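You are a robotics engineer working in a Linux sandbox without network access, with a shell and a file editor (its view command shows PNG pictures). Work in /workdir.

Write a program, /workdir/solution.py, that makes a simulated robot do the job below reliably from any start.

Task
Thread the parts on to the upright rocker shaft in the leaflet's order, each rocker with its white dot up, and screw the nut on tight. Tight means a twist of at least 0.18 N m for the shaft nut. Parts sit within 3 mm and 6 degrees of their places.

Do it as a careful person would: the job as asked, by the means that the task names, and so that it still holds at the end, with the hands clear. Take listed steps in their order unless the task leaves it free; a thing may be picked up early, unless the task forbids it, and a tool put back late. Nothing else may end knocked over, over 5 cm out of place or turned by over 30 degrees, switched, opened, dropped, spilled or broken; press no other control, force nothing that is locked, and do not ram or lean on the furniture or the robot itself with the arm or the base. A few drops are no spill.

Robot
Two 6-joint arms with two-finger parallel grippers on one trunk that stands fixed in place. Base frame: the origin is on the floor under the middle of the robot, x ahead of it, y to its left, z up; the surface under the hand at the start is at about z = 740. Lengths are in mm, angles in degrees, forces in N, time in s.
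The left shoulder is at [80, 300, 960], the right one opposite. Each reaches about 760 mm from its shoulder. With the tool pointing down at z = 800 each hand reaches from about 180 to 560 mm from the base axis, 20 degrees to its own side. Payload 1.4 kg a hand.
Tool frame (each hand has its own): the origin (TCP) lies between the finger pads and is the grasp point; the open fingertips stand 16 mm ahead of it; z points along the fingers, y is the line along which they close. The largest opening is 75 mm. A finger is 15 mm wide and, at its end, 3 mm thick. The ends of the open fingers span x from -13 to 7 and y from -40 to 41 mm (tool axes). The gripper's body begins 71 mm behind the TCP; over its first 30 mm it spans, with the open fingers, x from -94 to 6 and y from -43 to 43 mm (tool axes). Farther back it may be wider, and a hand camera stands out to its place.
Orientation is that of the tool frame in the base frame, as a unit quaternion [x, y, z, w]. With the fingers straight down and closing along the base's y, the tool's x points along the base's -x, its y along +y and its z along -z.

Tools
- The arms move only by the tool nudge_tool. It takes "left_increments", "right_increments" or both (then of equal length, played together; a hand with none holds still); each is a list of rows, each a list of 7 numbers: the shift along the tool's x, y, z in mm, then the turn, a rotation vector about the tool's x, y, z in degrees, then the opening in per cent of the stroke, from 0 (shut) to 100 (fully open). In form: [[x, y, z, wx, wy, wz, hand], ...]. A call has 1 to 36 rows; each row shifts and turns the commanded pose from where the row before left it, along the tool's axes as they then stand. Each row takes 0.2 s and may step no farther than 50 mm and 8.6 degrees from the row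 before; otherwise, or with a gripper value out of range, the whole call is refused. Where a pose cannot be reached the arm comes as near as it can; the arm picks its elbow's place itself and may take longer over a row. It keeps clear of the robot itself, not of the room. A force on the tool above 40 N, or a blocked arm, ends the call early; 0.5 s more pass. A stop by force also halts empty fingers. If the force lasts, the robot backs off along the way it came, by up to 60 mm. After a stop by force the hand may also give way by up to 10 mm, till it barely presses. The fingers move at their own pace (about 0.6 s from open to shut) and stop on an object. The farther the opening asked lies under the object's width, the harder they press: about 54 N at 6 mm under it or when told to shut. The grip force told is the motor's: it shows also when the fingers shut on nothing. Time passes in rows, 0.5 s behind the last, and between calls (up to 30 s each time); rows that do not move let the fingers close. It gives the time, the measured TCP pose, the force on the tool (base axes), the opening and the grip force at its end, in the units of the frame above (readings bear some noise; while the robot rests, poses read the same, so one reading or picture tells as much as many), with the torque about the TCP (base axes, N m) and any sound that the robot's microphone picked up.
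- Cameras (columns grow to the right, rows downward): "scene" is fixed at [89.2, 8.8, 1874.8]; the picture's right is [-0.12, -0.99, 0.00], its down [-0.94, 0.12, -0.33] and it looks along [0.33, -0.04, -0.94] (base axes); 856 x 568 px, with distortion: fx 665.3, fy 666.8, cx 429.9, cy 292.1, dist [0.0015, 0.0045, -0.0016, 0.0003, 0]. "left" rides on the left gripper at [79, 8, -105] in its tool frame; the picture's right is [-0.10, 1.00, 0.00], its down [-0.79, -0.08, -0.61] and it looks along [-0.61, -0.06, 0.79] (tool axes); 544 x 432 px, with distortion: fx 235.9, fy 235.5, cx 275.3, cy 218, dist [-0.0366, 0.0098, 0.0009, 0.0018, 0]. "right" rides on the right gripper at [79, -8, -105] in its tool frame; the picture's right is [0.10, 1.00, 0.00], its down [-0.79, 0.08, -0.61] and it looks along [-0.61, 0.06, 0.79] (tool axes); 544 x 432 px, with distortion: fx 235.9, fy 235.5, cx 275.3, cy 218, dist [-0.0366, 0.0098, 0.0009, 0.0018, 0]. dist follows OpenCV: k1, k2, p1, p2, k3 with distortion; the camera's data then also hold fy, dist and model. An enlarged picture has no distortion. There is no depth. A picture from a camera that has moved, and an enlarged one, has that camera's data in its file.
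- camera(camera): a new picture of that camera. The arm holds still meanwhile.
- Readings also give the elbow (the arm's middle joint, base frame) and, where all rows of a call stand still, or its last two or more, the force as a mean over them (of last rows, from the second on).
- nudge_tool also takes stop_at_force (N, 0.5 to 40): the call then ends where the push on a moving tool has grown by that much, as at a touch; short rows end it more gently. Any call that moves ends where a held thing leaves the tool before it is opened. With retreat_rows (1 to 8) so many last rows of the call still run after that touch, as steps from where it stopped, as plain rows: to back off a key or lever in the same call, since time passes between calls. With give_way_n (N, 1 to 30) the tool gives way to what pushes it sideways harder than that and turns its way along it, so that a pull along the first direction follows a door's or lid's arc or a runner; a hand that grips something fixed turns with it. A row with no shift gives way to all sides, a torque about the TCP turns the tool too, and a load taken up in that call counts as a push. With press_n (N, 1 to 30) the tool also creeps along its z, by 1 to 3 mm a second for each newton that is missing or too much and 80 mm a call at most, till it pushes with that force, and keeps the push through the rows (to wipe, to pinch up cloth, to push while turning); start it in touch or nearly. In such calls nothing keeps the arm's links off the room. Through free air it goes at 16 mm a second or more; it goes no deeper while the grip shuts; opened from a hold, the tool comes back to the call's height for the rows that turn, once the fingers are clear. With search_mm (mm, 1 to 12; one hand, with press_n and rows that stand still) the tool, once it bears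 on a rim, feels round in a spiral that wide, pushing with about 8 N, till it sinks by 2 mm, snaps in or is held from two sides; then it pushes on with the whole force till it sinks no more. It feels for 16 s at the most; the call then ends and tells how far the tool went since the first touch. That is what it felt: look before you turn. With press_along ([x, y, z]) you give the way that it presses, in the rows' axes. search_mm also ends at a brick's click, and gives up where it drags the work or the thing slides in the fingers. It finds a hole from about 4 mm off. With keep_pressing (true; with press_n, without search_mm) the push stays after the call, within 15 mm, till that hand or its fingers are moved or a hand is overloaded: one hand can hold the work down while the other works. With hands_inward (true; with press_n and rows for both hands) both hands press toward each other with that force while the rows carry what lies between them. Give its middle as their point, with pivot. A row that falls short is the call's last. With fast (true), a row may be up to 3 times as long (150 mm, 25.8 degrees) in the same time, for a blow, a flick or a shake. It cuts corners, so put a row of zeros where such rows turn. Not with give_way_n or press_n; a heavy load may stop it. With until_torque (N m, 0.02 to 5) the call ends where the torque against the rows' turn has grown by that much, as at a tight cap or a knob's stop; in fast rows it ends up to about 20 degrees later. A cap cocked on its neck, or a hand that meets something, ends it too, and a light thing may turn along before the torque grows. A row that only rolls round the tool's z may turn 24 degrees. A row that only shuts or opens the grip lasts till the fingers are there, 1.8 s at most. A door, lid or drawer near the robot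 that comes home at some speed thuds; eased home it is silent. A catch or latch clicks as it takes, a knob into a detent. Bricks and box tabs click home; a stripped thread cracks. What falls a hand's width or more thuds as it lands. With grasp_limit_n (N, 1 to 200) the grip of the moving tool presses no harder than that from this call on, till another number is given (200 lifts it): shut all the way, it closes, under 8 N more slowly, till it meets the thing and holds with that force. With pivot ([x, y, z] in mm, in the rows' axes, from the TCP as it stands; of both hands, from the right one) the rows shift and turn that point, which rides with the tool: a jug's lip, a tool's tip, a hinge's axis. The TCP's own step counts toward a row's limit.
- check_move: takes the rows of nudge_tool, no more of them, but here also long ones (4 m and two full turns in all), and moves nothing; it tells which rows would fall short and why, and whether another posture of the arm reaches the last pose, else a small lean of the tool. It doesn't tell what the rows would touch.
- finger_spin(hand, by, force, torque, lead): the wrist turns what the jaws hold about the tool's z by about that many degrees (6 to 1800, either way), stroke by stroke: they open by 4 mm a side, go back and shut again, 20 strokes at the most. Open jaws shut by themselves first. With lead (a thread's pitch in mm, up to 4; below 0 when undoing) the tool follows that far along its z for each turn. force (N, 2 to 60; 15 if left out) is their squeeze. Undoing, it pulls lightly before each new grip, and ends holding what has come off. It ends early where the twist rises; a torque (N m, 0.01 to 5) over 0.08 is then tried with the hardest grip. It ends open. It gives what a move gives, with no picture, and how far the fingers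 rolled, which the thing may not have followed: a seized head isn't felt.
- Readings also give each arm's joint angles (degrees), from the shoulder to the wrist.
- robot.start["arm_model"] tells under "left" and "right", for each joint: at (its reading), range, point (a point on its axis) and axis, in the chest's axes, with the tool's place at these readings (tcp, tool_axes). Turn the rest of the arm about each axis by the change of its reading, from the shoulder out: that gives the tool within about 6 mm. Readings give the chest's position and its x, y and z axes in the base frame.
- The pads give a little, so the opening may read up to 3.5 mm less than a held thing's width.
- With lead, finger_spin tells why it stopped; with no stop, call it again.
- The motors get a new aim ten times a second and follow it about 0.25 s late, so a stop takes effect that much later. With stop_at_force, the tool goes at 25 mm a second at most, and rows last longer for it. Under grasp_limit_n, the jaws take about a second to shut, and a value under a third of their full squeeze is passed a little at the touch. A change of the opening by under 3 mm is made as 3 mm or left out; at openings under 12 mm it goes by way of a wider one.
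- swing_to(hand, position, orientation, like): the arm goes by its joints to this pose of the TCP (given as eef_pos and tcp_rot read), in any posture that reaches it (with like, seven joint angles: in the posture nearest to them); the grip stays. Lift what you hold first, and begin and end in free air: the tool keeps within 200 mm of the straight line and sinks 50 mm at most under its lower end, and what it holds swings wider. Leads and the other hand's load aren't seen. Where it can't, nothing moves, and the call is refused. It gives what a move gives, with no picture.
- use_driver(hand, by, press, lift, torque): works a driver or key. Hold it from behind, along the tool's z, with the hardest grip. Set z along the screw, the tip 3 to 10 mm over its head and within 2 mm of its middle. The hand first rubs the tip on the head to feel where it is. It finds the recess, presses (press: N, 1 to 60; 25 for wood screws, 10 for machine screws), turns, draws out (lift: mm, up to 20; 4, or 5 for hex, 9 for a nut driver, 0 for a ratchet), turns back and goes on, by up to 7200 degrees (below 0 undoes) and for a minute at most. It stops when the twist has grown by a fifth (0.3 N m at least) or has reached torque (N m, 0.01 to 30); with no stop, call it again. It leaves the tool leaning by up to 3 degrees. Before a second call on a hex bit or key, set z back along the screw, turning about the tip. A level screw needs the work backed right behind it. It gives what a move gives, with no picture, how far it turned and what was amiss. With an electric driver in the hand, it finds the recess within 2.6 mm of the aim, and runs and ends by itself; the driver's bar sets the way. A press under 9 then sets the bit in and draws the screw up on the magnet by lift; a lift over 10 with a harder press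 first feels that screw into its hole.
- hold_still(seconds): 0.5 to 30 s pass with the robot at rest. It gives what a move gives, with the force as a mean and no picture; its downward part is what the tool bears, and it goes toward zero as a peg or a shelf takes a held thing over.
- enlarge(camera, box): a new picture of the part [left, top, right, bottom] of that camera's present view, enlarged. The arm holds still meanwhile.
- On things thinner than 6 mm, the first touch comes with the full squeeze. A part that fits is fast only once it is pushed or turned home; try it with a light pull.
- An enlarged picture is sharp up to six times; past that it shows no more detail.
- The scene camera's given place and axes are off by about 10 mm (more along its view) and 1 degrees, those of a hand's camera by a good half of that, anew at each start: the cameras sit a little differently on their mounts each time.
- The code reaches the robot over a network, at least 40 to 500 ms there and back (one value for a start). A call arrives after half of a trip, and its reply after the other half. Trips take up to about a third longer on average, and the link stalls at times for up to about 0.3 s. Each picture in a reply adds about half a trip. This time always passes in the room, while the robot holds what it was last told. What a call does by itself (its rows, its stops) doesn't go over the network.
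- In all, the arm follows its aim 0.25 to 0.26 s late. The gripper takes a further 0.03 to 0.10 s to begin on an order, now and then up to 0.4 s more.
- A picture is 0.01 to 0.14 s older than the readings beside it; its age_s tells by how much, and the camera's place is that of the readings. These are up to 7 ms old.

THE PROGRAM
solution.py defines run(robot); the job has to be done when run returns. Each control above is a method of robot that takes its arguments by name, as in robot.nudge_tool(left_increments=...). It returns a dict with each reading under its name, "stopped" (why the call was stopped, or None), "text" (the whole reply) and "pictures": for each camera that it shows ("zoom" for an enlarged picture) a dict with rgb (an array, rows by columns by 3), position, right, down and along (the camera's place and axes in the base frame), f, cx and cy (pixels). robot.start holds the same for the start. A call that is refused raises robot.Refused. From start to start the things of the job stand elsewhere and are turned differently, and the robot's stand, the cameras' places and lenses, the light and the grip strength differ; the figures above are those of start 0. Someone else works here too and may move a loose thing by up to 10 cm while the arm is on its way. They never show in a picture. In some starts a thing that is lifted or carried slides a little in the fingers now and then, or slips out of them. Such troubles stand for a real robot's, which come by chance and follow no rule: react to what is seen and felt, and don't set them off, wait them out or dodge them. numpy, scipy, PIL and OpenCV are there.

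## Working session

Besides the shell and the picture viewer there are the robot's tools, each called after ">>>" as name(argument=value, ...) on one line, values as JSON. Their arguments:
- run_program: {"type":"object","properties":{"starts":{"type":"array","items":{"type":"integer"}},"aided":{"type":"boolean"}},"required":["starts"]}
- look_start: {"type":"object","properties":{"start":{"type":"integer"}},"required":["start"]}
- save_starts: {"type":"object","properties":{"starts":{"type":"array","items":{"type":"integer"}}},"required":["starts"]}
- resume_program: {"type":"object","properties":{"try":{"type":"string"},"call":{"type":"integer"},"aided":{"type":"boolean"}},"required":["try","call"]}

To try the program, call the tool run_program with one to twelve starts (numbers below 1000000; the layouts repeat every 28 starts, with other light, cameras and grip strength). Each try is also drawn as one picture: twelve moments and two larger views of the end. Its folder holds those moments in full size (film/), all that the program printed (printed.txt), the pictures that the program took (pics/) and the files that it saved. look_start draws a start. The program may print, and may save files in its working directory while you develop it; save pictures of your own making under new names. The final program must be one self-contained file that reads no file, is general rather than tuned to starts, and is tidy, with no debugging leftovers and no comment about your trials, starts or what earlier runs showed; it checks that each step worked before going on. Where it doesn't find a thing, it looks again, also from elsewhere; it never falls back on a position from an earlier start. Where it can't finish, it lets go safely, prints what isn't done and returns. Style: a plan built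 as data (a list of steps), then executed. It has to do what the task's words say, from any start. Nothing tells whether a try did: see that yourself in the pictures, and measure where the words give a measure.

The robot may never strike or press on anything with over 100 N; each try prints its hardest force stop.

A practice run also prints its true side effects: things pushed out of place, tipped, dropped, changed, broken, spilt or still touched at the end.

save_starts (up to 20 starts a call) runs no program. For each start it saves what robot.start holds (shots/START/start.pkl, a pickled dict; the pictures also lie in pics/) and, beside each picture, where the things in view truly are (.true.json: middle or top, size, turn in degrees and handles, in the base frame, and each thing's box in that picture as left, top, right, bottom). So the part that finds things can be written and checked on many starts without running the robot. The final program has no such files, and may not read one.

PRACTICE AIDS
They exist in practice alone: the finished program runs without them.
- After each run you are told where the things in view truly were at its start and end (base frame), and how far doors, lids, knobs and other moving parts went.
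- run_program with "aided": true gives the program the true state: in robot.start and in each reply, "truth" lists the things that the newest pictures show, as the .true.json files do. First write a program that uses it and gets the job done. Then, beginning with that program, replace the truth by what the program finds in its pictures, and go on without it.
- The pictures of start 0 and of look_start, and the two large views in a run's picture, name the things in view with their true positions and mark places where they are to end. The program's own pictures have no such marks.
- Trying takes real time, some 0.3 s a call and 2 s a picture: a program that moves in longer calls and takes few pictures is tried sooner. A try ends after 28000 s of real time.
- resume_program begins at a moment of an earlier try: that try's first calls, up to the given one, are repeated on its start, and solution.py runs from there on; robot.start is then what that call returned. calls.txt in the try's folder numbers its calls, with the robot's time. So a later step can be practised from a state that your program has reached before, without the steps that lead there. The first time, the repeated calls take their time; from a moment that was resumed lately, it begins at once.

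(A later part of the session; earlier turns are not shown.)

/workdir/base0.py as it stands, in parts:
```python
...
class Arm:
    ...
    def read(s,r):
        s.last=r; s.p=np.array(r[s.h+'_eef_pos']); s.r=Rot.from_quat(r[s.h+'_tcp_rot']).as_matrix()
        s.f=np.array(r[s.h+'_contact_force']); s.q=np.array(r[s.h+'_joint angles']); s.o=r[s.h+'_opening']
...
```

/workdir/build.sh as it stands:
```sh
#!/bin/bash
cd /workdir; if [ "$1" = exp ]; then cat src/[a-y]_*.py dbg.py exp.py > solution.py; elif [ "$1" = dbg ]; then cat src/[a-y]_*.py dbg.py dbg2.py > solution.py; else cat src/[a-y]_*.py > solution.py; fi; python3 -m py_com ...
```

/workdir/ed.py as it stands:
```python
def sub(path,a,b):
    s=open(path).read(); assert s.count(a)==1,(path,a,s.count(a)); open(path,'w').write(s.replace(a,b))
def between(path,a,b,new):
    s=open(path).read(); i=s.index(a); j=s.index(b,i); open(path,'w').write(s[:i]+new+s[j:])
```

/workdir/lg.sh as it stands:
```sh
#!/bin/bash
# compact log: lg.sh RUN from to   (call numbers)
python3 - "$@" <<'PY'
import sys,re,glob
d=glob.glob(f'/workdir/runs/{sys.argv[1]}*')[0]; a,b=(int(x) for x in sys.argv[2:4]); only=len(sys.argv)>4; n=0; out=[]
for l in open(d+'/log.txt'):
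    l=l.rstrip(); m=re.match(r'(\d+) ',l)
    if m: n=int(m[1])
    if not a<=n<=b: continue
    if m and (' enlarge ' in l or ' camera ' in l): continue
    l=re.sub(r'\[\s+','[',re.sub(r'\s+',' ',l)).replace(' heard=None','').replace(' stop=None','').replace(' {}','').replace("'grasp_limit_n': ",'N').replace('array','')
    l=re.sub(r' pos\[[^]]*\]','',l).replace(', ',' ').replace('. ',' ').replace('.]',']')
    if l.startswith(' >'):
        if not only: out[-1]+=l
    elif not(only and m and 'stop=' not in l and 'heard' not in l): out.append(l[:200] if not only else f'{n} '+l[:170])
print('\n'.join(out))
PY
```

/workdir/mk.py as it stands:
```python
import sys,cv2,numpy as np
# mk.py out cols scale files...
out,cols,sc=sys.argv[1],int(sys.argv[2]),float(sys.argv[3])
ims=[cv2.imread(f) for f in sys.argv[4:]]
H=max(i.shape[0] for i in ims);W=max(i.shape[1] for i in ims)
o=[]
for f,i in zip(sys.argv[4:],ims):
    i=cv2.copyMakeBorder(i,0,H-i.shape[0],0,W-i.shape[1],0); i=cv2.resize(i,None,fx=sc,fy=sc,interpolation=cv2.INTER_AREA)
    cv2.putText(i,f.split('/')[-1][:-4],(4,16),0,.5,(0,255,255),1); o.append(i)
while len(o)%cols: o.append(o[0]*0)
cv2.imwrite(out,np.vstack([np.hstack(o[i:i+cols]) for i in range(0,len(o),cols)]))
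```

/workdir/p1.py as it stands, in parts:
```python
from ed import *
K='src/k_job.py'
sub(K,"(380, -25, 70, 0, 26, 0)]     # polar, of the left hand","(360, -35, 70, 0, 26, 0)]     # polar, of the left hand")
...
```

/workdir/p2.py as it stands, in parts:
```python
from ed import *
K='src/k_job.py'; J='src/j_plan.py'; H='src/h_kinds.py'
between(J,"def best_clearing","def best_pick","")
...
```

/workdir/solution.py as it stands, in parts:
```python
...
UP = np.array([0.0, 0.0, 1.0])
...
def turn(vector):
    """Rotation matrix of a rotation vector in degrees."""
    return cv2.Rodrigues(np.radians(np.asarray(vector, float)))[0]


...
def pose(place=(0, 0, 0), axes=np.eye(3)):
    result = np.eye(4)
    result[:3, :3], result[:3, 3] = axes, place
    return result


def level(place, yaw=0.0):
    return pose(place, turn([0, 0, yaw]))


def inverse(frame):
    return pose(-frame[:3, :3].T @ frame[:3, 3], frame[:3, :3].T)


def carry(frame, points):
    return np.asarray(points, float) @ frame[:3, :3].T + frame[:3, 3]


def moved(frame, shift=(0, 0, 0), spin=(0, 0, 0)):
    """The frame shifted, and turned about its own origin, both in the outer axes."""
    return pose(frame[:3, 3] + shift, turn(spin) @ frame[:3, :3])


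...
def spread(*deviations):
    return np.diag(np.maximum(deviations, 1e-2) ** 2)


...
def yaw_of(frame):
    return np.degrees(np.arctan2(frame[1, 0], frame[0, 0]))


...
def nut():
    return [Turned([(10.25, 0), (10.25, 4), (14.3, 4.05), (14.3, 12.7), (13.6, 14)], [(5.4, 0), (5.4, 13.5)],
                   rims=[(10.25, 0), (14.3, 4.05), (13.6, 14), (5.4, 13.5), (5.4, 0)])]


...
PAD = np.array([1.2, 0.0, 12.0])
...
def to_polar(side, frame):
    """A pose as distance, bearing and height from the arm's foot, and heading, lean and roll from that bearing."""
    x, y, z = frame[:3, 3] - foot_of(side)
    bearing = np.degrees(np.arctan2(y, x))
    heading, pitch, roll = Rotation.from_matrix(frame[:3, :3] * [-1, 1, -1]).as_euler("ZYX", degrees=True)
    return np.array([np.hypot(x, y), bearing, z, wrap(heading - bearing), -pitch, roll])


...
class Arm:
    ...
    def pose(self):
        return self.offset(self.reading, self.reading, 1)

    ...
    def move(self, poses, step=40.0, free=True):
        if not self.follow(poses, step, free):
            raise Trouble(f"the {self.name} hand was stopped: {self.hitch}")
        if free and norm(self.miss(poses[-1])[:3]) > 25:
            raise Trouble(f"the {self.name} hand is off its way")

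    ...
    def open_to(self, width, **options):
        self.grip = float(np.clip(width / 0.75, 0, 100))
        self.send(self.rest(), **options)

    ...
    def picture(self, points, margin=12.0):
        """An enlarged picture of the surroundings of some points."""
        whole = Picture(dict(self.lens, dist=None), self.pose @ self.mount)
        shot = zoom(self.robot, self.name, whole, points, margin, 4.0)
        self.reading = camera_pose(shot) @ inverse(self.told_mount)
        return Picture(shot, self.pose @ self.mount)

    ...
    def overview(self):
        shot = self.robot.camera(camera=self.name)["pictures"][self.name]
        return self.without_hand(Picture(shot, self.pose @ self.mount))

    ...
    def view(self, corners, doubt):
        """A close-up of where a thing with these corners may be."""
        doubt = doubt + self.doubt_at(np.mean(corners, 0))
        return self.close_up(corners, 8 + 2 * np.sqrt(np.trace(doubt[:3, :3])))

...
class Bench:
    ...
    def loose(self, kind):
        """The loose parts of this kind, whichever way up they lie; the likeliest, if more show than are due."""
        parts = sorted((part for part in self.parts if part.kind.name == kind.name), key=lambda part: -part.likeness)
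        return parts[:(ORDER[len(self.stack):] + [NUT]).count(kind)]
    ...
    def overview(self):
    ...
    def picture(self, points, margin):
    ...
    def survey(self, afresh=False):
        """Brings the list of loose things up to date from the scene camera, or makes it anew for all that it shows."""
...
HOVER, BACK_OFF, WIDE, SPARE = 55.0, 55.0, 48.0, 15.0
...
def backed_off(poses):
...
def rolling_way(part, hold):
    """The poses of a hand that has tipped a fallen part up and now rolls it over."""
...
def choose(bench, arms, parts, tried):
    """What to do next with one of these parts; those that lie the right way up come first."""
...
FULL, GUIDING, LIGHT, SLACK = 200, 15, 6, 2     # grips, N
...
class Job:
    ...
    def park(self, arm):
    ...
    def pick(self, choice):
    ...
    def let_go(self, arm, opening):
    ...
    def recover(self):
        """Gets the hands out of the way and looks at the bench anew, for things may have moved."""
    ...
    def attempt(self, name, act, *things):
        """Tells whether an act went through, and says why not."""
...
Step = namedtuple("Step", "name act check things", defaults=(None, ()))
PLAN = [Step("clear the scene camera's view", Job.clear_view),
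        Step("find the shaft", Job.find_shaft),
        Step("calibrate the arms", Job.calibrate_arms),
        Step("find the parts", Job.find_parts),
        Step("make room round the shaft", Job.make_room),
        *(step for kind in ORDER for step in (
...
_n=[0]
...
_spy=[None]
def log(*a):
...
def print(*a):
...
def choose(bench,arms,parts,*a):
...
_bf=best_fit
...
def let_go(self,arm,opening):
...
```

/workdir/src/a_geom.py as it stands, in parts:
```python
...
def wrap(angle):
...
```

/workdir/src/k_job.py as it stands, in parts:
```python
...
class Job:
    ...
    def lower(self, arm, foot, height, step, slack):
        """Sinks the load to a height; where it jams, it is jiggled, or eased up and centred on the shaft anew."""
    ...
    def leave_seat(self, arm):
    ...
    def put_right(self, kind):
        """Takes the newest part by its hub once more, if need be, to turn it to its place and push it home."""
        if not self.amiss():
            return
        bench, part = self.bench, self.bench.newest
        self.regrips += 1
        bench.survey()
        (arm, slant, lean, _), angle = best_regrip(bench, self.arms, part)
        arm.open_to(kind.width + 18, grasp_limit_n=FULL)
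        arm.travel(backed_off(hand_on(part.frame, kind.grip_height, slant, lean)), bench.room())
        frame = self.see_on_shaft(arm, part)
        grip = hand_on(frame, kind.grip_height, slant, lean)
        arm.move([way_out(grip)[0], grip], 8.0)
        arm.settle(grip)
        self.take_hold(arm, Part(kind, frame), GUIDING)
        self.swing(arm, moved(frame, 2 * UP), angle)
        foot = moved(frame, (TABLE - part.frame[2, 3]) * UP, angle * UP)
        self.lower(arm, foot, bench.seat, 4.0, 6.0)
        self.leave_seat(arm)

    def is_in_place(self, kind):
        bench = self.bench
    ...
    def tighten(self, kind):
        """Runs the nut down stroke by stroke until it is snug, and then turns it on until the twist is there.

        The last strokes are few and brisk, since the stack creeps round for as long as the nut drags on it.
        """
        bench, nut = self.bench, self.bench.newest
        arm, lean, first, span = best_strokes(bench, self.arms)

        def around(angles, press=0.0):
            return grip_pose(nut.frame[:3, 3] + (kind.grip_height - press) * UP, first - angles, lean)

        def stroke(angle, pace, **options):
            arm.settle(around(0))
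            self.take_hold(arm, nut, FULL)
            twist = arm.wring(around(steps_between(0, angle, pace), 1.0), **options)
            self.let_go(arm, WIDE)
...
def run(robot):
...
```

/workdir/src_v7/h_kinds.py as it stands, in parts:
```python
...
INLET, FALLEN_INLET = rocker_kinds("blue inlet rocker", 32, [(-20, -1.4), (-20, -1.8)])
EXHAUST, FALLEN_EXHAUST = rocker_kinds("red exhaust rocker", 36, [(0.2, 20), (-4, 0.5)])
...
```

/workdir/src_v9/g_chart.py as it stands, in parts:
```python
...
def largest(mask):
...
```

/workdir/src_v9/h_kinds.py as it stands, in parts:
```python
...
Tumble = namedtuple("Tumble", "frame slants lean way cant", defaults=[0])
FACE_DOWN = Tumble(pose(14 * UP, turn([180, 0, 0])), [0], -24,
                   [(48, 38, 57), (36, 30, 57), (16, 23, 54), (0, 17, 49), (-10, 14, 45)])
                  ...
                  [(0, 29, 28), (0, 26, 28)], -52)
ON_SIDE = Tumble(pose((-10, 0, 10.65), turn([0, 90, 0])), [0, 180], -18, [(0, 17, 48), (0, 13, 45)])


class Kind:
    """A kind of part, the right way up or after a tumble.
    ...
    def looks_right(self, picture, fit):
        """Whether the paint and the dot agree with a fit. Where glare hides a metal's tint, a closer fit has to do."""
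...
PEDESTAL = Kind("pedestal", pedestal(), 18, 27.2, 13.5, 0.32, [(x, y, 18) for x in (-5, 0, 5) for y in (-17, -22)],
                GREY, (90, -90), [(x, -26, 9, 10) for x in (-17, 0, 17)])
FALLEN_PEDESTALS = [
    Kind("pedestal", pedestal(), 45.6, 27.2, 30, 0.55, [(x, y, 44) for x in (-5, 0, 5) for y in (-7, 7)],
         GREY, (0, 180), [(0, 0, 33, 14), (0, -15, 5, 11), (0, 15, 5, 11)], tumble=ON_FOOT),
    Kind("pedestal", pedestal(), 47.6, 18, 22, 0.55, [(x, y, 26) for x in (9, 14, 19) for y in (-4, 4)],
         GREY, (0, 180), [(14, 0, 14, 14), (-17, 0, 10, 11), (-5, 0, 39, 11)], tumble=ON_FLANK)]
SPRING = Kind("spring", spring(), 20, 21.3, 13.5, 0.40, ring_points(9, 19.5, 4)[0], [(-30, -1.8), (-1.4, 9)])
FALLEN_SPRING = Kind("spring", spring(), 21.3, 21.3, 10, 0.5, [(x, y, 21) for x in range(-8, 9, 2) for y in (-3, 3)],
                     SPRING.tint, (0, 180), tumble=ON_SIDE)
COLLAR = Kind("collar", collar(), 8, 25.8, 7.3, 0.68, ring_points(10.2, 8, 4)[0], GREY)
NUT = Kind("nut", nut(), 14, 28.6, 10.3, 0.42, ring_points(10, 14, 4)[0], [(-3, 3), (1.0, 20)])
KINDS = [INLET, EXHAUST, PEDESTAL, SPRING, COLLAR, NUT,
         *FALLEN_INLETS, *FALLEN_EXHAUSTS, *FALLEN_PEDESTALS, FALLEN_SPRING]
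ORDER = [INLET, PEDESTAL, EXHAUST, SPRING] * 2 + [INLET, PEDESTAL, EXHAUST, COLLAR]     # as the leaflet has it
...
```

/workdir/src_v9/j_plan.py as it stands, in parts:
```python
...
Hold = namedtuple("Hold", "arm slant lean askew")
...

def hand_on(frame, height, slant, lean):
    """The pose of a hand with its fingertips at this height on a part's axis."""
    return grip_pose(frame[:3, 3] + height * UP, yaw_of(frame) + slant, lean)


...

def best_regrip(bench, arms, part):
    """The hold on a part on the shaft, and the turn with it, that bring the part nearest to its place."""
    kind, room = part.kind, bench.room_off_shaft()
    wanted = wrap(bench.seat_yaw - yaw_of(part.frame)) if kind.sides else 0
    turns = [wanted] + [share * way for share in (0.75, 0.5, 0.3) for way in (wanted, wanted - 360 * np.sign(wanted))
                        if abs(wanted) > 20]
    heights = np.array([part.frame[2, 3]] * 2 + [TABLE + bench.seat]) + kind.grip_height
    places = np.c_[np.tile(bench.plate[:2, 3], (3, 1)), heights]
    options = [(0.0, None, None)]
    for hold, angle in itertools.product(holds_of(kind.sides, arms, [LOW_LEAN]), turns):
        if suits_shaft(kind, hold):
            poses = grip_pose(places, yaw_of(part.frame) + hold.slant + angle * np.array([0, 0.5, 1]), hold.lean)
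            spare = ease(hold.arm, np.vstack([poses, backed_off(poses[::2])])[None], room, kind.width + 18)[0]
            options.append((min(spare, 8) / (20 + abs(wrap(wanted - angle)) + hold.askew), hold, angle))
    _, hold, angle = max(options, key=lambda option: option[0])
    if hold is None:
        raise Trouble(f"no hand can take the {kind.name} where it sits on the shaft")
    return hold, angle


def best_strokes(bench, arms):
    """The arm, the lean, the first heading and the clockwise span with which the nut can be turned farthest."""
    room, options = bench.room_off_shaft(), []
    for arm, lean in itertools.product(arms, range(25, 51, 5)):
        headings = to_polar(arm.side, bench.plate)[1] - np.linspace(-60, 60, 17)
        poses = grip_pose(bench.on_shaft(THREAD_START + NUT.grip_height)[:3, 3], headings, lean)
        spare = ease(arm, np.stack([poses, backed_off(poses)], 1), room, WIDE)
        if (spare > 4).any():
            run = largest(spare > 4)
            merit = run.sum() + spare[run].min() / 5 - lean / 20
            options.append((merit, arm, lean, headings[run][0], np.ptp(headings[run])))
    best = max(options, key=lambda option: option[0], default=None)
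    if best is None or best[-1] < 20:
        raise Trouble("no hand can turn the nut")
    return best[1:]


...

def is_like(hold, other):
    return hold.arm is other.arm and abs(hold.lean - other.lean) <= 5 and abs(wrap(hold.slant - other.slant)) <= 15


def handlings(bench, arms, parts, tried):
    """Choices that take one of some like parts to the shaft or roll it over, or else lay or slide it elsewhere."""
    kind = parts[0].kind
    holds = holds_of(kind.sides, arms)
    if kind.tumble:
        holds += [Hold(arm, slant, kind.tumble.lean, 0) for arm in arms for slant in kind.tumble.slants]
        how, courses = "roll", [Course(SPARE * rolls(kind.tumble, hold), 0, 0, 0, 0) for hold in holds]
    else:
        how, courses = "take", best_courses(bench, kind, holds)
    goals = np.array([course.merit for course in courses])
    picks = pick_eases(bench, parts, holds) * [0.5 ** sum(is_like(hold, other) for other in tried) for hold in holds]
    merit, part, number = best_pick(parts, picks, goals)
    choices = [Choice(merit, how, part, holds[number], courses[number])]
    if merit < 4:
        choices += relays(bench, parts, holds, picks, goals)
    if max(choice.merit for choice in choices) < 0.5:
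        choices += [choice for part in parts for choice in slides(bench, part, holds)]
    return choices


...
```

```bash
cd /workdir && python3 - <<'E'
from ed import sub
sub('src/j_plan.py','''def is_like(hold, other):
    return hold.arm is other.arm and abs(hold.lean - other.lean) <= 5 and abs(wrap(hold.slant - other.slant)) <= 15


''','')
sub('src/j_plan.py','''def hand_on(frame, height, slant, lean):''','''def freshness(hold, tried):
    """A weight that halves for each like hold that has been tried."""
    return 0.5 ** sum(hold.arm is other.arm and abs(hold.lean - other.lean) <= 5
                      and abs(wrap(hold.slant - other.slant)) <= 15 for other in tried)


def hand_on(frame, height, slant, lean):''')
sub('src/j_plan.py','[0.5 ** sum(is_like(hold, other) for other in tried) for hold in holds]','[freshness(hold, tried) for hold in holds]')
sub('src/j_plan.py','def best_regrip(bench, arms, part):','def best_regrip(bench, arms, part, tried):')
sub('src/j_plan.py','''            options.append((min(spare, 8) / (20 + abs(wrap(wanted - angle)) + hold.askew), hold, angle))
''','''            merit = min(spare, 8) / (20 + abs(wrap(wanted - angle)) + hold.askew)
            options.append((merit * freshness(hold, tried), hold, angle))
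''')
sub('src/j_plan.py','''def best_strokes(bench, arms):
    """The arm, the lean, the first heading and''','''def best_strokes(bench, arms, tried):
    """The hold, the first heading and''')
sub('src/j_plan.py','''            run = largest(spare > 4)
            merit = run.sum() + spare[run].min() / 5 - lean / 20
            options.append((merit, arm, lean, headings[run][0], np.ptp(headings[run])))
''','''            run, hold = largest(spare > 4), Hold(arm, 0, lean, 0)
            merit = run.sum() + spare[run].min() / 5 - lean / 20 + 4 * freshness(hold, tried)
            options.append((merit, hold, headings[run][0], np.ptp(headings[run])))
''')
sub('src/j_plan.py','''    best = max(options, key=lambda option: option[0], default=None)
    if best is None or best[-1] < 20:
''','''    best = max((option for option in options if option[-1] >= 20), key=lambda option: option[0], default=None)
    if best is None:
''')
sub('src/k_job.py','''        (arm, slant, lean, _), angle = best_regrip(bench, self.arms, part)
''','''        hold, angle = best_regrip(bench, self.arms, part, self.tried)
        arm, slant, lean, _ = hold
        self.tried.append(hold)
''')
sub('src/k_job.py','''        self.lower(arm, foot, bench.seat, 4.0, 6.0)
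        self.leave_seat(arm)
''','''        self.lower(arm, foot, bench.seat, 4.0, 6.0)
        self.leave_seat(arm)
        self.tried = []
''')
sub('src/k_job.py','''        arm, lean, first, span = best_strokes(bench, self.arms)
''','''        hold, first, span = best_strokes(bench, self.arms, self.tried)
        arm, _, lean, _ = hold
        self.tried.append(hold)
''')
E
cat exp_flip.py; cat exp_spr.py | head -30
```

```text
def experiment(job):
    b=job.bench; b.parts=[]; b.strangers=[]; b.survey(); b.strangers=[]
    for n in range(8):
        b.survey(); P=[p for p in b.parts if p.kind.name.startswith('blue')]
        if not P: break
        if P[0].kind.face_up:
            log('## IS UP'); P[0].kind=copy.copy(P[0].kind); P[0].kind.face_up=False
        c=choose(b,job.arms,P,[])
        if not job.attempt(c.how,getattr(job,c.how),c): job.recover()
_pk=Job.park
def pk(self,arm):
    _pk(self,arm); self.bench.overview(); log('## NOW',[t for t in near_truth(self.bench.plate[:3,3],500) if t[0]=='inl' and t[3]<770])
Job.park=pk

def experiment(job):
    b=job.bench
    for n in range(3):
        b.survey(); P=[p for p in b.parts if p.kind.tumble]
        def act():
            if P: c=choose(b,job.arms,P[:1],[])
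            else:
                red=n>5; p=min(b.loose((INLET,EXHAUST)[red]),key=lambda p:norm(p.frame[:2,3]-[280,200])); p.kind=(FALLEN_INLET,FALLEN_EXHAUST)[red]; log('## TOPPLE'); c=choose(b,job.arms,[p],[])
            getattr(job,c.how)(c)
        if not job.attempt('x',act): job.recover()
        b.overview(); log('## NOW',[t for t in near_truth(b.plate[:3,3],700,0) if t[5]])
def roll(self, choice):
    self.pick(choice)
    arm, way = choice.hold.arm, rolling_way(choice.part, choice.hold); back=inverse(choice.part.frame); o=[None]
    def tr(tag):
        arm.picture(arm.pose[None,:3,3],60); t=min((t for t in near_truth(arm.pose[:3,3],90) if t[0] in('inl','exh')),key=lambda t:norm(np.array(t[1:4])-arm.pose[:3,3]))
        pad=carry(back,carry(arm.pose,PAD)); c=carry(back,t[1:4])
        if o[0] is None: o[0]=(c-pad)*[1,1,0]
        r=_spy[0].rec[-1][3]
        log('## AT',tag,'pad',pad[[0,2]].round(),'part',(c-o[0]).round(),'tilt',t[5],'o',arm.opening,'gf',r[arm.name+'_gripper_force'],'Fz',r[arm.name+'_contact_force'][2])
    tr('up'); arm.move([moved(way[0], 25 * UP), way[0]], 10.0); tr('w0')
    self.origin = None
    arm.open_to(0, grasp_limit_n=SLACK); tr('light')
    for w in way[1:]: arm.move([w], 4.0, free=False); tr('w')
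    self.let_go(arm, WIDE); tr('open')
    arm.move([moved(arm.pose, HOVER * UP)], 10.0)
    self.park(arm)
Job.roll=roll
```

```bash
cd /workdir && cp -r src src_v10 && python3 - <<'E'
from ed import sub
sub('src/h_kinds.py','''-18, [(0, 17, 48), (0, 13, 45)])
''','''-18, [(0, 17, 48), (0, 13, 45)])
ON_RIM = ON_SIDE._replace(frame=pose((-9, 0, 14.3), turn([0, 90, 0])), slants=[0])
ON_HEAD = FACE_DOWN._replace(slants=range(0, 360, 15), way=[(20, 17, 52), (20, 13, 51), (10, 12, 50), (0, 9, 46)])
''')
sub('src/h_kinds.py','''KINDS = [INLET, EXHAUST, PEDESTAL, SPRING, COLLAR, NUT,
         *FALLEN_INLETS, *FALLEN_EXHAUSTS, *FALLEN_PEDESTALS, FALLEN_SPRING]''','''FALLEN_NUTS = [Kind("nut", nut(), 14, 28.6, 7.3, 0.5, NUT.paint, NUT.tint, tumble=ON_HEAD),
               Kind("nut", nut(), 28.6, 28.6, 14, 0.55, [(x, y, 28) for x in (-3, 0, 3) for y in (-4, 0, 4)],
                    NUT.tint, (0, 180), tumble=ON_RIM)]
KINDS = [INLET, EXHAUST, PEDESTAL, SPRING, COLLAR, NUT,
         *FALLEN_INLETS, *FALLEN_EXHAUSTS, *FALLEN_PEDESTALS, FALLEN_SPRING, *FALLEN_NUTS]''')
E
cat > exp_head.py <<'E'

def qualities(tag,pic,place,true):
    qs=[]
    for kind in [NUT,*FALLEN_NUTS]:
        fit=_bf(pic,kind.solids,[level(place,y) for y in (range(0,360,10) if kind.sides else [0])],25,spread(20,20,0,0,0,20) if tag=='scene' else spread(8,8,2,1,1,20))
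        qs.append((round(float(fit.quality),2),int(kind.looks_right(pic,fit))))
    _n[0]+=1; pickle.dump((tag,pic.rgb,pic.frame,pic.f,pic.middle,place,true),open(f'nut{_n[0]:03d}.pkl','wb'))
    print('Q',tag,true,qs)
def nut_truth(b):
    b.overview(); T=[t for t in _spy[0].truth if t['name']=='shaft nut']; return (np.array([*T[0]['centre'][:2],740.]),T[0].get('tilt')) if T else (None,None)
_sob=Job.see_on_bench
_tilt=[0]
def sob(arm,part,doubt):
    qualities('hand',arm.view(part.corners,doubt),part.frame[:3,3],_tilt[0]); return _sob(arm,part,doubt)
Job.see_on_bench=staticmethod(sob)
def flips(job):
    b=job.bench
    for n in range(4):
        b.parts=[p for p in b.parts if p.kind.name!='nut']; b.survey(); place,tilt=nut_truth(b); _tilt[0]=tilt
        P=b.loose(NUT)
        if not P: print('lost',place,tilt); break
        p=P[0]; qualities('scene',b.picture([p.frame[:3,3]],55),p.frame[:3,3],tilt)
        if n and tilt<20: break
        if tilt<20 or tilt>160: p.kind=FALLEN_NUTS[0]
        def act():
            c=choose(b,job.arms,[p],[]); print('DO',c.how,KINDS.index(p.kind))
            if tilt<20: k=copy.copy(p.kind); k.solids=NUT.solids; p.kind=k
            getattr(job,c.how)(c)
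        if not job.attempt('x',act): job.recover()
import copy
PLAN[4:]=[Step('flips',flips)]
E
./build.sh dbg; cat exp_head.py >> solution.py
```

```text
(no output)
```

>>> run_program(starts=[1017,1001], aided=true)

```text
start 1017: the program ran to its end; ended at 261 s after 76 calls; force stops 0; side effects: none; picture: runs/078_start1017/film.png
truly, at the start (base frame, mm): inlet rocker middle [436.0, -27.0, 747.0], turned -11.0 degrees; shaft pedestal middle [424.0, 88.0, 749.0], turned 128.0 degrees; exhaust rocker middle [302.0, -415.0, 747.0], turned -175.0 degrees; spacer spring middle [413.0, -231.0, 750.0], turned -126.0 degrees; inlet rocker middle [328.0, 109.0, 747.0], turned -30.0 degrees; shaft pedestal middle [530.0, -5.0, 749.0], turned -129.0 degrees; exhaust rocker middle [625.0, -350.0, 747.0], turned -175.0 degrees; spacer spring middle [275.0, -120.0, 750.0], turned 34.0 degrees; inlet rocker middle [433.0, -298.0, 747.0], turned 54.0 degrees; shaft pedestal middle [531.0, 105.0, 749.0], turned -73.0 degrees; exhaust rocker middle [260.0, -257.0, 747.0], turned -58.0 degrees; end collar middle [336.0, 9.0, 744.0], turned 131.0 degrees; shaft nut middle [498.0, -144.0, 747.0], turned 81.0 degrees; new nozzle middle [435.0, -480.0, 767.0], turned 90.0 degrees; new spacer middle [345.0, -480.0, 746.0], turned 90.0 degrees; rusty spacer middle [535.0, -480.0, 746.0], turned 90.0 degrees
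truly, at the end (base frame, mm): inlet rocker middle [436.0, -27.0, 747.0], turned -11.0 degrees; shaft pedestal middle [424.0, 88.0, 749.0], turned 128.0 degrees; exhaust rocker middle [302.0, -415.0, 747.0], turned -175.0 degrees; spacer spring middle [413.0, -231.0, 750.0], turned -126.0 degrees; inlet rocker middle [328.0, 109.0, 747.0], turned -30.0 degrees; shaft pedestal middle [530.0, -5.0, 749.0], turned -129.0 degrees; exhaust rocker middle [625.0, -350.0, 747.0], turned -175.0 degrees; spacer spring middle [275.0, -120.0, 750.0], turned 34.0 degrees; inlet rocker middle [433.0, -298.0, 747.0], turned 54.0 degrees; shaft pedestal middle [531.0, 105.0, 749.0], turned -73.0 degrees; exhaust rocker middle [260.0, -257.0, 747.0], turned -58.0 degrees; end collar middle [336.0, 9.0, 744.0], turned 131.0 degrees; shaft nut middle [271.0, 53.0, 747.0], turned 80.0 degrees; new spacer middle [345.0, -480.0, 746.0], turned 90.0 degrees; right spares cupboard door middle [479.0, 538.0, 920.0], turned to 0.0 degrees (shut 0.0, open 105.0); new nozzle middle [435.0, -480.0, 767.0], turned 90.0 degrees
truly, parts that move: right spares cupboard door turns from 0 (shut) to 105 (open) degrees: 0 at the start, 0 to 0 on the way, 0 at the end
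[52] Q scene 0 [(0.85, 1), (0.49, 1), (0.5, 1)]
[52] DO lay 15
[55] Q hand 0 [(0.84, 1), (0.47, 1), (0.59, 1)]
[58] Q hand 0 [(0.76, 1), (0.4, 0), (0.37, 0)]
[76] Q scene 0 [(0.87, 1), (0.45, 1), (0.38, 1)]
[76] cpu 140

start 1001: the program ran to its end; ended at 200 s after 69 calls; force stops 0; side effects: none; picture: runs/078_start1001/film.png
truly, at the start (base frame, mm): inlet rocker middle [280.0, -168.0, 747.0], turned 158.0 degrees; shaft pedestal middle [276.0, 186.0, 749.0], turned 129.0 degrees; exhaust rocker middle [523.0, -23.0, 747.0], turned 136.0 degrees; spacer spring middle [308.0, 23.0, 750.0], turned 31.0 degrees; inlet rocker middle [437.0, 257.0, 747.0], turned -144.0 degrees; shaft pedestal middle [586.0, -179.0, 749.0], turned -103.0 degrees; exhaust rocker middle [378.0, -72.0, 747.0], turned -22.0 degrees; spacer spring middle [522.0, -201.0, 750.0], turned -28.0 degrees; inlet rocker middle [446.0, 160.0, 747.0], turned -84.0 degrees; shaft pedestal middle [544.0, 239.0, 749.0], turned 44.0 degrees; exhaust rocker middle [546.0, 58.0, 747.0], turned -177.0 degrees; end collar middle [320.0, 82.0, 744.0], turned -105.0 degrees; shaft nut middle [479.0, -113.0, 747.0], turned 102.0 degrees; new nozzle middle [435.0, -330.0, 767.0], turned 90.0 degrees; new spacer middle [345.0, -330.0, 746.0], turned 90.0 degrees; rusty spacer middle [535.0, -330.0, 746.0], turned 90.0 degrees
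truly, at the end (base frame, mm): inlet rocker middle [280.0, -168.0, 747.0], turned 158.0 degrees; shaft pedestal middle [276.0, 186.0, 749.0], turned 129.0 degrees; exhaust rocker middle [523.0, -23.0, 747.0], turned 136.0 degrees; spacer spring middle [308.0, 23.0, 750.0], turned 31.0 degrees; inlet rocker middle [437.0, 257.0, 747.0], turned -144.0 degrees; shaft pedestal middle [586.0, -179.0, 749.0], turned -103.0 degrees; exhaust rocker middle [378.0, -72.0, 747.0], turned -22.0 degrees; spacer spring middle [522.0, -201.0, 750.0], turned -28.0 degrees; inlet rocker middle [446.0, 160.0, 747.0], turned -84.0 degrees; shaft pedestal middle [544.0, 239.0, 749.0], turned 44.0 degrees; exhaust rocker middle [546.0, 58.0, 747.0], turned -177.0 degrees; end collar middle [320.0, 82.0, 744.0], turned -105.0 degrees; shaft nut middle [356.0, -132.0, 747.0], turned 105.0 degrees; new spacer middle [345.0, -330.0, 746.0], turned 90.0 degrees; right spares cupboard door middle [479.0, 688.0, 920.0], turned to 0.0 degrees (shut 0.0, open 105.0)
truly, parts that move: right spares cupboard door turns from 0 (shut) to 105 (open) degrees: 0 at the start, 0 to 0 on the way, 0 at the end
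[48] Q scene 0 [(0.84, 1), (0.42, 1), (0.42, 1)]
[48] DO lay 15
[51] Q hand 0 [(0.8, 1), (0.46, 1), (0.49, 1)]
[54] Q hand 0 [(0.87, 1), (0.38, 1), (0.36, 0)]
[69] Q scene 0 [(0.7, 1), (0.35, 1), (0.27, 1)]
[69] cpu 105
```

```bash
cd /workdir && python3 - <<'E'
from ed import sub
sub('exp_head.py','    for n in range(4):','    rolled=0\n    for n in range(8):')
sub('exp_head.py','if n and tilt<20: break','rolled|=tilt>20\n        if rolled and tilt<20: break')
sub('exp_head.py',"print('Q',tag,true,qs)","(print if tag=='scene' else log)('Q',tag,true,qs)")
E
./build.sh dbg; cat exp_head.py >> solution.py
```

```text
(no output)
```

>>> run_program(starts=[1017,1001], aided=true)

```text
start 1017: the program ran to its end; ended at 656 s after 242 calls; force stops 0; side effects: none; picture: runs/079_start1017/film.png
truly, at the start (base frame, mm): inlet rocker middle [436.0, -27.0, 747.0], turned -11.0 degrees; shaft pedestal middle [424.0, 88.0, 749.0], turned 128.0 degrees; exhaust rocker middle [302.0, -415.0, 747.0], turned -175.0 degrees; spacer spring middle [413.0, -231.0, 750.0], turned -126.0 degrees; inlet rocker middle [328.0, 109.0, 747.0], turned -30.0 degrees; shaft pedestal middle [530.0, -5.0, 749.0], turned -129.0 degrees; exhaust rocker middle [625.0, -350.0, 747.0], turned -175.0 degrees; spacer spring middle [275.0, -120.0, 750.0], turned 34.0 degrees; inlet rocker middle [433.0, -298.0, 747.0], turned 54.0 degrees; shaft pedestal middle [531.0, 105.0, 749.0], turned -73.0 degrees; exhaust rocker middle [260.0, -257.0, 747.0], turned -58.0 degrees; end collar middle [336.0, 9.0, 744.0], turned 131.0 degrees; shaft nut middle [498.0, -144.0, 747.0], turned 81.0 degrees; new nozzle middle [435.0, -480.0, 767.0], turned 90.0 degrees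; new spacer middle [345.0, -480.0, 746.0], turned 90.0 degrees; rusty spacer middle [535.0, -480.0, 746.0], turned 90.0 degrees
truly, at the end (base frame, mm): inlet rocker middle [436.0, -27.0, 747.0], turned -11.0 degrees; shaft pedestal middle [424.0, 88.0, 749.0], turned 128.0 degrees; exhaust rocker middle [302.0, -415.0, 747.0], turned -175.0 degrees; spacer spring middle [413.0, -231.0, 750.0], turned -126.0 degrees; inlet rocker middle [328.0, 109.0, 747.0], turned -30.0 degrees; shaft pedestal middle [530.0, -5.0, 749.0], turned -129.0 degrees; exhaust rocker middle [625.0, -350.0, 747.0], turned -175.0 degrees; spacer spring middle [275.0, -120.0, 750.0], turned 34.0 degrees; inlet rocker middle [433.0, -298.0, 747.0], turned 54.0 degrees; shaft pedestal middle [531.0, 105.0, 749.0], turned -73.0 degrees; exhaust rocker middle [260.0, -257.0, 747.0], turned -58.0 degrees; end collar middle [336.0, 9.0, 744.0], turned 131.0 degrees; shaft nut middle [519.0, -318.0, 747.0], turned 31.0 degrees; new spacer middle [345.0, -480.0, 746.0], turned 90.0 degrees; right spares cupboard door middle [479.0, 538.0, 920.0], turned to 0.0 degrees (shut 0.0, open 105.0); new nozzle middle [435.0, -480.0, 767.0], turned 90.0 degrees
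truly, parts that move: right spares cupboard door turns from 0 (shut) to 105 (open) degrees: 0 at the start, 0 to 0 on the way, 0 at the end
[53] Q scene 0 [(0.85, 1), (0.49, 1), (0.51, 1)]
[53] DO lay 15
[75] Q scene 0 [(0.88, 1), (0.47, 1), (0.36, 1)]
[75] DO roll 15
[101] Q scene 0 [(0.89, 1), (0.46, 1), (0.38, 1)]
[101] DO roll 15
[128] Q scene 0 [(0.87, 1), (0.48, 1), (0.4, 1)]
[128] DO roll 15
[150] Q scene 0 [(0.83, 1), (0.41, 1), (0.39, 1)]
[150] DO roll 15
[176] Q scene 0 [(0.88, 1), (0.46, 1), (0.46, 1)]
[176] DO roll 15
[203] Q scene 0 [(0.85, 1), (0.46, 1), (0.4, 1)]
[203] DO roll 15
[225] Q scene 0 [(0.85, 1), (0.46, 1), (0.37, 1)]
[225] DO lay 15
[242] cpu 219

start 1001: the program ran to its end; ended at 532 s after 232 calls; force stops 0; side effects: none; picture: runs/079_start1001/film.png
truly, at the start (base frame, mm): inlet rocker middle [280.0, -168.0, 747.0], turned 158.0 degrees; shaft pedestal middle [276.0, 186.0, 749.0], turned 129.0 degrees; exhaust rocker middle [523.0, -23.0, 747.0], turned 136.0 degrees; spacer spring middle [308.0, 23.0, 750.0], turned 31.0 degrees; inlet rocker middle [437.0, 257.0, 747.0], turned -144.0 degrees; shaft pedestal middle [586.0, -179.0, 749.0], turned -103.0 degrees; exhaust rocker middle [378.0, -72.0, 747.0], turned -22.0 degrees; spacer spring middle [522.0, -201.0, 750.0], turned -28.0 degrees; inlet rocker middle [446.0, 160.0, 747.0], turned -84.0 degrees; shaft pedestal middle [544.0, 239.0, 749.0], turned 44.0 degrees; exhaust rocker middle [546.0, 58.0, 747.0], turned -177.0 degrees; end collar middle [320.0, 82.0, 744.0], turned -105.0 degrees; shaft nut middle [479.0, -113.0, 747.0], turned 102.0 degrees; new nozzle middle [435.0, -330.0, 767.0], turned 90.0 degrees; new spacer middle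 [345.0, -330.0, 746.0], turned 90.0 degrees; rusty spacer middle [535.0, -330.0, 746.0], turned 90.0 degrees
truly, at the end (base frame, mm): inlet rocker middle [280.0, -168.0, 747.0], turned 158.0 degrees; shaft pedestal middle [276.0, 186.0, 749.0], turned 129.0 degrees; exhaust rocker middle [523.0, -23.0, 747.0], turned 136.0 degrees; spacer spring middle [308.0, 23.0, 750.0], turned 31.0 degrees; inlet rocker middle [437.0, 257.0, 747.0], turned -144.0 degrees; shaft pedestal middle [586.0, -179.0, 749.0], turned -103.0 degrees; exhaust rocker middle [378.0, -72.0, 747.0], turned -22.0 degrees; spacer spring middle [522.0, -201.0, 750.0], turned -28.0 degrees; inlet rocker middle [446.0, 160.0, 747.0], turned -84.0 degrees; shaft pedestal middle [544.0, 239.0, 749.0], turned 44.0 degrees; exhaust rocker middle [546.0, 58.0, 747.0], turned -177.0 degrees; end collar middle [320.0, 82.0, 744.0], turned -105.0 degrees; shaft nut middle [274.0, -25.0, 747.0], turned -168.0 degrees; new spacer middle [345.0, -330.0, 746.0], turned 90.0 degrees; right spares cupboard door middle [479.0, 688.0, 920.0], turned to 0.0 degrees (shut 0.0, open 105.0)
truly, parts that move: right spares cupboard door turns from 0 (shut) to 105 (open) degrees: 0 at the start, 0 to 0 on the way, 0 at the end
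[49] Q scene 0 [(0.88, 1), (0.43, 1), (0.42, 1)]
[49] DO lay 15
[70] Q scene 0 [(0.7, 1), (0.34, 1), (0.25, 1)]
[70] DO roll 15
[95] Q scene 0 [(0.69, 1), (0.38, 1), (0.31, 1)]
[95] DO roll 15
[120] Q scene 0 [(0.73, 1), (0.35, 1), (0.38, 1)]
[120] DO roll 15
[140] Q scene 0 [(0.75, 1), (0.37, 1), (0.36, 1)]
[140] DO roll 15
[165] Q scene 0 [(0.82, 1), (0.37, 1), (0.39, 1)]
[165] DO lay 15
[186] Q scene 0 [(0.68, 1), (0.39, 1), (0.35, 0)]
[186] DO roll 15
[211] Q scene 0 [(0.7, 1), (0.36, 1), (0.28, 0)]
[211] DO roll 15
[232] cpu 168
```

```bash
cd /workdir && ./lg.sh 079_start1001 78 92 | cut -c1-200; cat >> exp_head.py <<'E'
def roll(self, choice):
    self.pick(choice)
    arm, way = choice.hold.arm, rolling_way(choice.part, choice.hold); back=inverse(level(choice.part.frame[:3,3],yaw_of(choice.part.frame)+choice.hold.slant)); o=[None]
    def tr(tag):
        p=arm.picture(carry(arm.pose,PAD)[None],30); _n[0]+=1; cv2.imwrite(f'r{_n[0]:03d}_{tag}.jpg',p.rgb[::-1,::-1,::-1])
        T=[t for t in _spy[0].truth if t['name']=='shaft nut']
        if not T: return
        pad=carry(back,carry(arm.pose,PAD)); c=carry(back,T[0]['centre'])
        if o[0] is None: o[0]=(c-pad)*[1,1,0]
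        r=[x[3] for x in _spy[0].rec if arm.name+'_gripper_force' in x[3]][-1]
        log('## AT',tag,'pad',pad[[0,2]].round(),'lean',round(to_polar(arm.side,arm.pose)[4]),'part',(c-o[0]).round(),'tilt',T[0].get('tilt'),'o',arm.opening,'gf',r[arm.name+'_gripper_force'],'Fz',r[arm.name+'_contact_force'][2])
    tr('up'); arm.move([moved(way[0], 25 * UP)], 10.0); tr('over'); arm.move([way[0]], 10.0); tr('w0')
    self.origin = None
    arm.open_to(0, grasp_limit_n=SLACK); tr('light')
    for w in way[1:]: arm.move([w], 4.0, free=False); tr('w')
    self.let_go(arm, WIDE); tr('open')
    arm.move([backed_off(arm.pose), moved(backed_off(arm.pose), 25 * UP)], 10.0)
    self.park(arm)
Job.roll=roll
E
sed -i 's/for n in range(8)/for n in range(3)/' exp_head.py; ./build.sh dbg; cat exp_head.py >> solution.py
```

```text
78 t218.1 right rows3 g64 o48.2 gf0.2 F[1.8 -1.0 4.1] T[-0.13 0.0 0.12] > come_down miss [2.7 0.5 -1.6 0.3 -0.8 0.2] free 27
79 t219.1 right rows2 g64 o48.2 gf0.2 F[-1.0 -0.6 2.9] T[-0.12 -0.06 0.0] > come_down miss [2.8 0.3 -1.6 0.2 -0.8 0 ] free 27
80 t220.3 right rows2 g64 o48.2 gf0.4 F[1.7 0.1 2.7] T[-0.11 0.01 -0.03] > come_down miss [1.8 1.2 -1.8 0.2 -0.7 0.2] free 27
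81 t221.3 right rows2 g64 o48.2 gf0.2 F[-3.6 -1.2 3.1] T[-0.06 -0.01 0.0] > come_down miss [2.4 0.3 -1.6 0.3 -0.7 0 ] free 27
82 t222.5 right rows2 g64 o48.2 gf0.3 F[-0.5 -0.5 1.8] T[-0.12 0.02 0.02] > come_down miss [2.1 0.2 -1.7 0 -0.6 -0 ] free 27
83 t223.6 right rows2 g64 o48.2 gf0.5 F[-1.0 -0.6 2.3] T[-0.11 -0.01 -0.03] > come_down miss [2 0.7 -1.6 0.1 -0.6 -0.1] free 27
84 t224.7 right rows1 g0 {N200} o25.9 gf50.5 F[-2.2 -1.5 3.1] T[-0.08 0.09 0.0]
85 t226.7 right rows7 g0 o25.9 gf50.9 F[0.4 0.9 -3.3] T[0.03 -0.02 -0.03] > pick miss [-4.2 -0.9 3.9 -0.3 1.3 -0.1] free 17
86 t231.6 right rows21 g0 o25.9 gf50.8 F[0.7 0.2 0.5] T[-0.02 0.04 -0.03] > roll miss [-0.9 -0.3 2.6 -0.4 0.5 0 ] free 30
87 t233.1 right rows1 g0 {N2} o26.6 gf6.2 F[-0.1 -0.6 1.0] T[0.03 0.02 0.01]
88 t235.7 right rows10 g0 o26.6 gf5.3 F[0.4 -0.8 -0.8] T[-0.01 -0.08 -0.04] > roll miss [-8.1 -1.7 -3.3 0 1.9 0.3] free 31
89 t236.8 right rows1 g67 o50.8 gf0.2 F[0.1 -1.0 -0.8] T[-0.04 -0.07 0.01]
90 t239.5 right rows10 g67 o50.8 gf0.1 F[-0.7 -2.8 -0.8] T[0.06 0.08 0.06] > roll miss [-1.3 -1.1 1.1 -0.3 0.5 -0.2] free 9
91 t245.9 right rows28 g67 o50.8 gf0.0 F[2.0 1.9 -3.0] T[-0.06 0.03 -0.07] > park miss [-0.1 -0 5.9 -0.3 0.5 0.1] free 15
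```

>>> run_program(starts=[1001], aided=true)

```text
start 1001: the program ran to its end; ended at 379 s after 131 calls; force stops 0; side effects: none; picture: runs/080_start1001/film.png
truly, at the start (base frame, mm): inlet rocker middle [280.0, -168.0, 747.0], turned 158.0 degrees; shaft pedestal middle [276.0, 186.0, 749.0], turned 129.0 degrees; exhaust rocker middle [523.0, -23.0, 747.0], turned 136.0 degrees; spacer spring middle [308.0, 23.0, 750.0], turned 31.0 degrees; inlet rocker middle [437.0, 257.0, 747.0], turned -144.0 degrees; shaft pedestal middle [586.0, -179.0, 749.0], turned -103.0 degrees; exhaust rocker middle [378.0, -72.0, 747.0], turned -22.0 degrees; spacer spring middle [522.0, -201.0, 750.0], turned -28.0 degrees; inlet rocker middle [446.0, 160.0, 747.0], turned -84.0 degrees; shaft pedestal middle [544.0, 239.0, 749.0], turned 44.0 degrees; exhaust rocker middle [546.0, 58.0, 747.0], turned -177.0 degrees; end collar middle [320.0, 82.0, 744.0], turned -105.0 degrees; shaft nut middle [479.0, -113.0, 747.0], turned 102.0 degrees; new nozzle middle [435.0, -330.0, 767.0], turned 90.0 degrees; new spacer middle [345.0, -330.0, 746.0], turned 90.0 degrees; rusty spacer middle [535.0, -330.0, 746.0], turned 90.0 degrees
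truly, at the end (base frame, mm): inlet rocker middle [280.0, -168.0, 747.0], turned 158.0 degrees; shaft pedestal middle [276.0, 186.0, 749.0], turned 129.0 degrees; exhaust rocker middle [523.0, -23.0, 747.0], turned 136.0 degrees; spacer spring middle [308.0, 23.0, 750.0], turned 31.0 degrees; inlet rocker middle [437.0, 257.0, 747.0], turned -144.0 degrees; shaft pedestal middle [586.0, -179.0, 749.0], turned -103.0 degrees; exhaust rocker middle [378.0, -72.0, 747.0], turned -22.0 degrees; spacer spring middle [522.0, -201.0, 750.0], turned -28.0 degrees; inlet rocker middle [446.0, 160.0, 747.0], turned -84.0 degrees; shaft pedestal middle [544.0, 239.0, 749.0], turned 44.0 degrees; exhaust rocker middle [546.0, 58.0, 747.0], turned -177.0 degrees; end collar middle [320.0, 82.0, 744.0], turned -105.0 degrees; shaft nut middle [252.0, 108.0, 754.0], turned 166.0 degrees; new spacer middle [345.0, -330.0, 746.0], turned 90.0 degrees; right spares cupboard door middle [479.0, 688.0, 920.0], turned to 0.0 degrees (shut 0.0, open 105.0)
truly, parts that move: right spares cupboard door turns from 0 (shut) to 105 (open) degrees: 0 at the start, 0 to 0 on the way, 0 at the end
[49] Q scene 0 [(0.88, 1), (0.42, 1), (0.41, 1)]
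[49] DO lay 15
[53] x: the nut is not where it lay
[76] Q scene 0 [(0.82, 1), (0.34, 1), (0.38, 1)]
[76] DO lay 15
[98] Q scene 0 [(0.73, 1), (0.4, 1), (0.37, 1)]
[98] DO roll 15
[131] cpu 208
```

```bash
cd /workdir && grep "## AT" runs/080*/log.txt; python3 mk.py view/a.png 8 0.35 runs/080*/r[0-9]*.jpg
```

```text
## AT up pad [ 0. 59.] lean -24 part [ 0.  2. 56.] tilt 1 o 26.6 gf 50.7 Fz -2.4
## AT over pad [20. 40.] lean 52 part [21. -1. 39.] tilt 76 o 26.6 gf 51.2 Fz 1.3
## AT w0 pad [21. 15.] lean 52 part [20. -3. 14.] tilt 76 o 26.6 gf 51.0 Fz 3.7
## AT light pad [21. 15.] lean 52 part [21. -2. 14.] tilt 77 o 27.7 gf 5.6 Fz 2.7
## AT w pad [24. 15.] lean 53 part [24. -0. 14.] tilt 75 o 27.7 gf 5.1 Fz 4.5
## AT w pad [15. 14.] lean 52 part [16.  2. 14.] tilt 77 o 27.7 gf 4.8 Fz -0.7
## AT w pad [ 8. 14.] lean 49 part [ 9.  3. 14.] tilt 78 o 27.7 gf 4.8 Fz 1.3
## AT open pad [ 4. 11.] lean 47 part [ 6. -5. 14.] tilt 90 o 47.5 gf 0.1 Fz -0.9
```

```bash
cd /workdir && python3 - <<'E'
from ed import sub
sub('src/h_kinds.py','ON_HEAD = FACE_DOWN._replace(slants=range(0, 360, 15), way=[(20, 17, 52), (20, 13, 51), (10, 12, 50), (0, 9, 46)])','ON_HEAD = Tumble(FACE_DOWN.frame, range(0, 360, 15), -30, [(0, 19, 52), (0, 15, 51)])     # as far as on to its rim')
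s=open('exp_head.py').read(); s=s[:s.index('def flips')]+'''def flips(job):
    b=job.bench; flipped=False
    for n in range(9):
        b.parts=[p for p in b.parts if p.kind.name!='nut']; b.survey(); place,tilt=nut_truth(b); _tilt[0]=tilt
        P=b.loose(NUT)
        if not P:
            print('lost',place,tilt); qualities('scene',b.picture([place],55),place,tilt); break
        p=P[0]; qualities('scene',b.picture([p.frame[:3,3]],55),p.frame[:3,3],tilt)
        flipped|=tilt>160
        if flipped and tilt<20: break
        seen=KINDS.index(p.kind)
        if tilt<20 or tilt>160: p.kind=FALLEN_NUTS[0]
        FALLEN_NUTS[1].tumble=ON_RIM if flipped else ON_RIM._replace(slants=[180])
        def act():
            c=choose(b,job.arms,[p],[]); print('DO',c.how,'seen as',seen)
            if tilt<20: k=copy.copy(p.kind); k.solids=NUT.solids; p.kind=k
            getattr(job,c.how)(c)
        if not job.attempt('x',act): job.recover()
import copy
PLAN[4:]=[Step('flips',flips)]
'''
open('exp_head.py','w').write(s)
E
./build.sh dbg; cat exp_head.py >> solution.py
```

```text
(no output)
```

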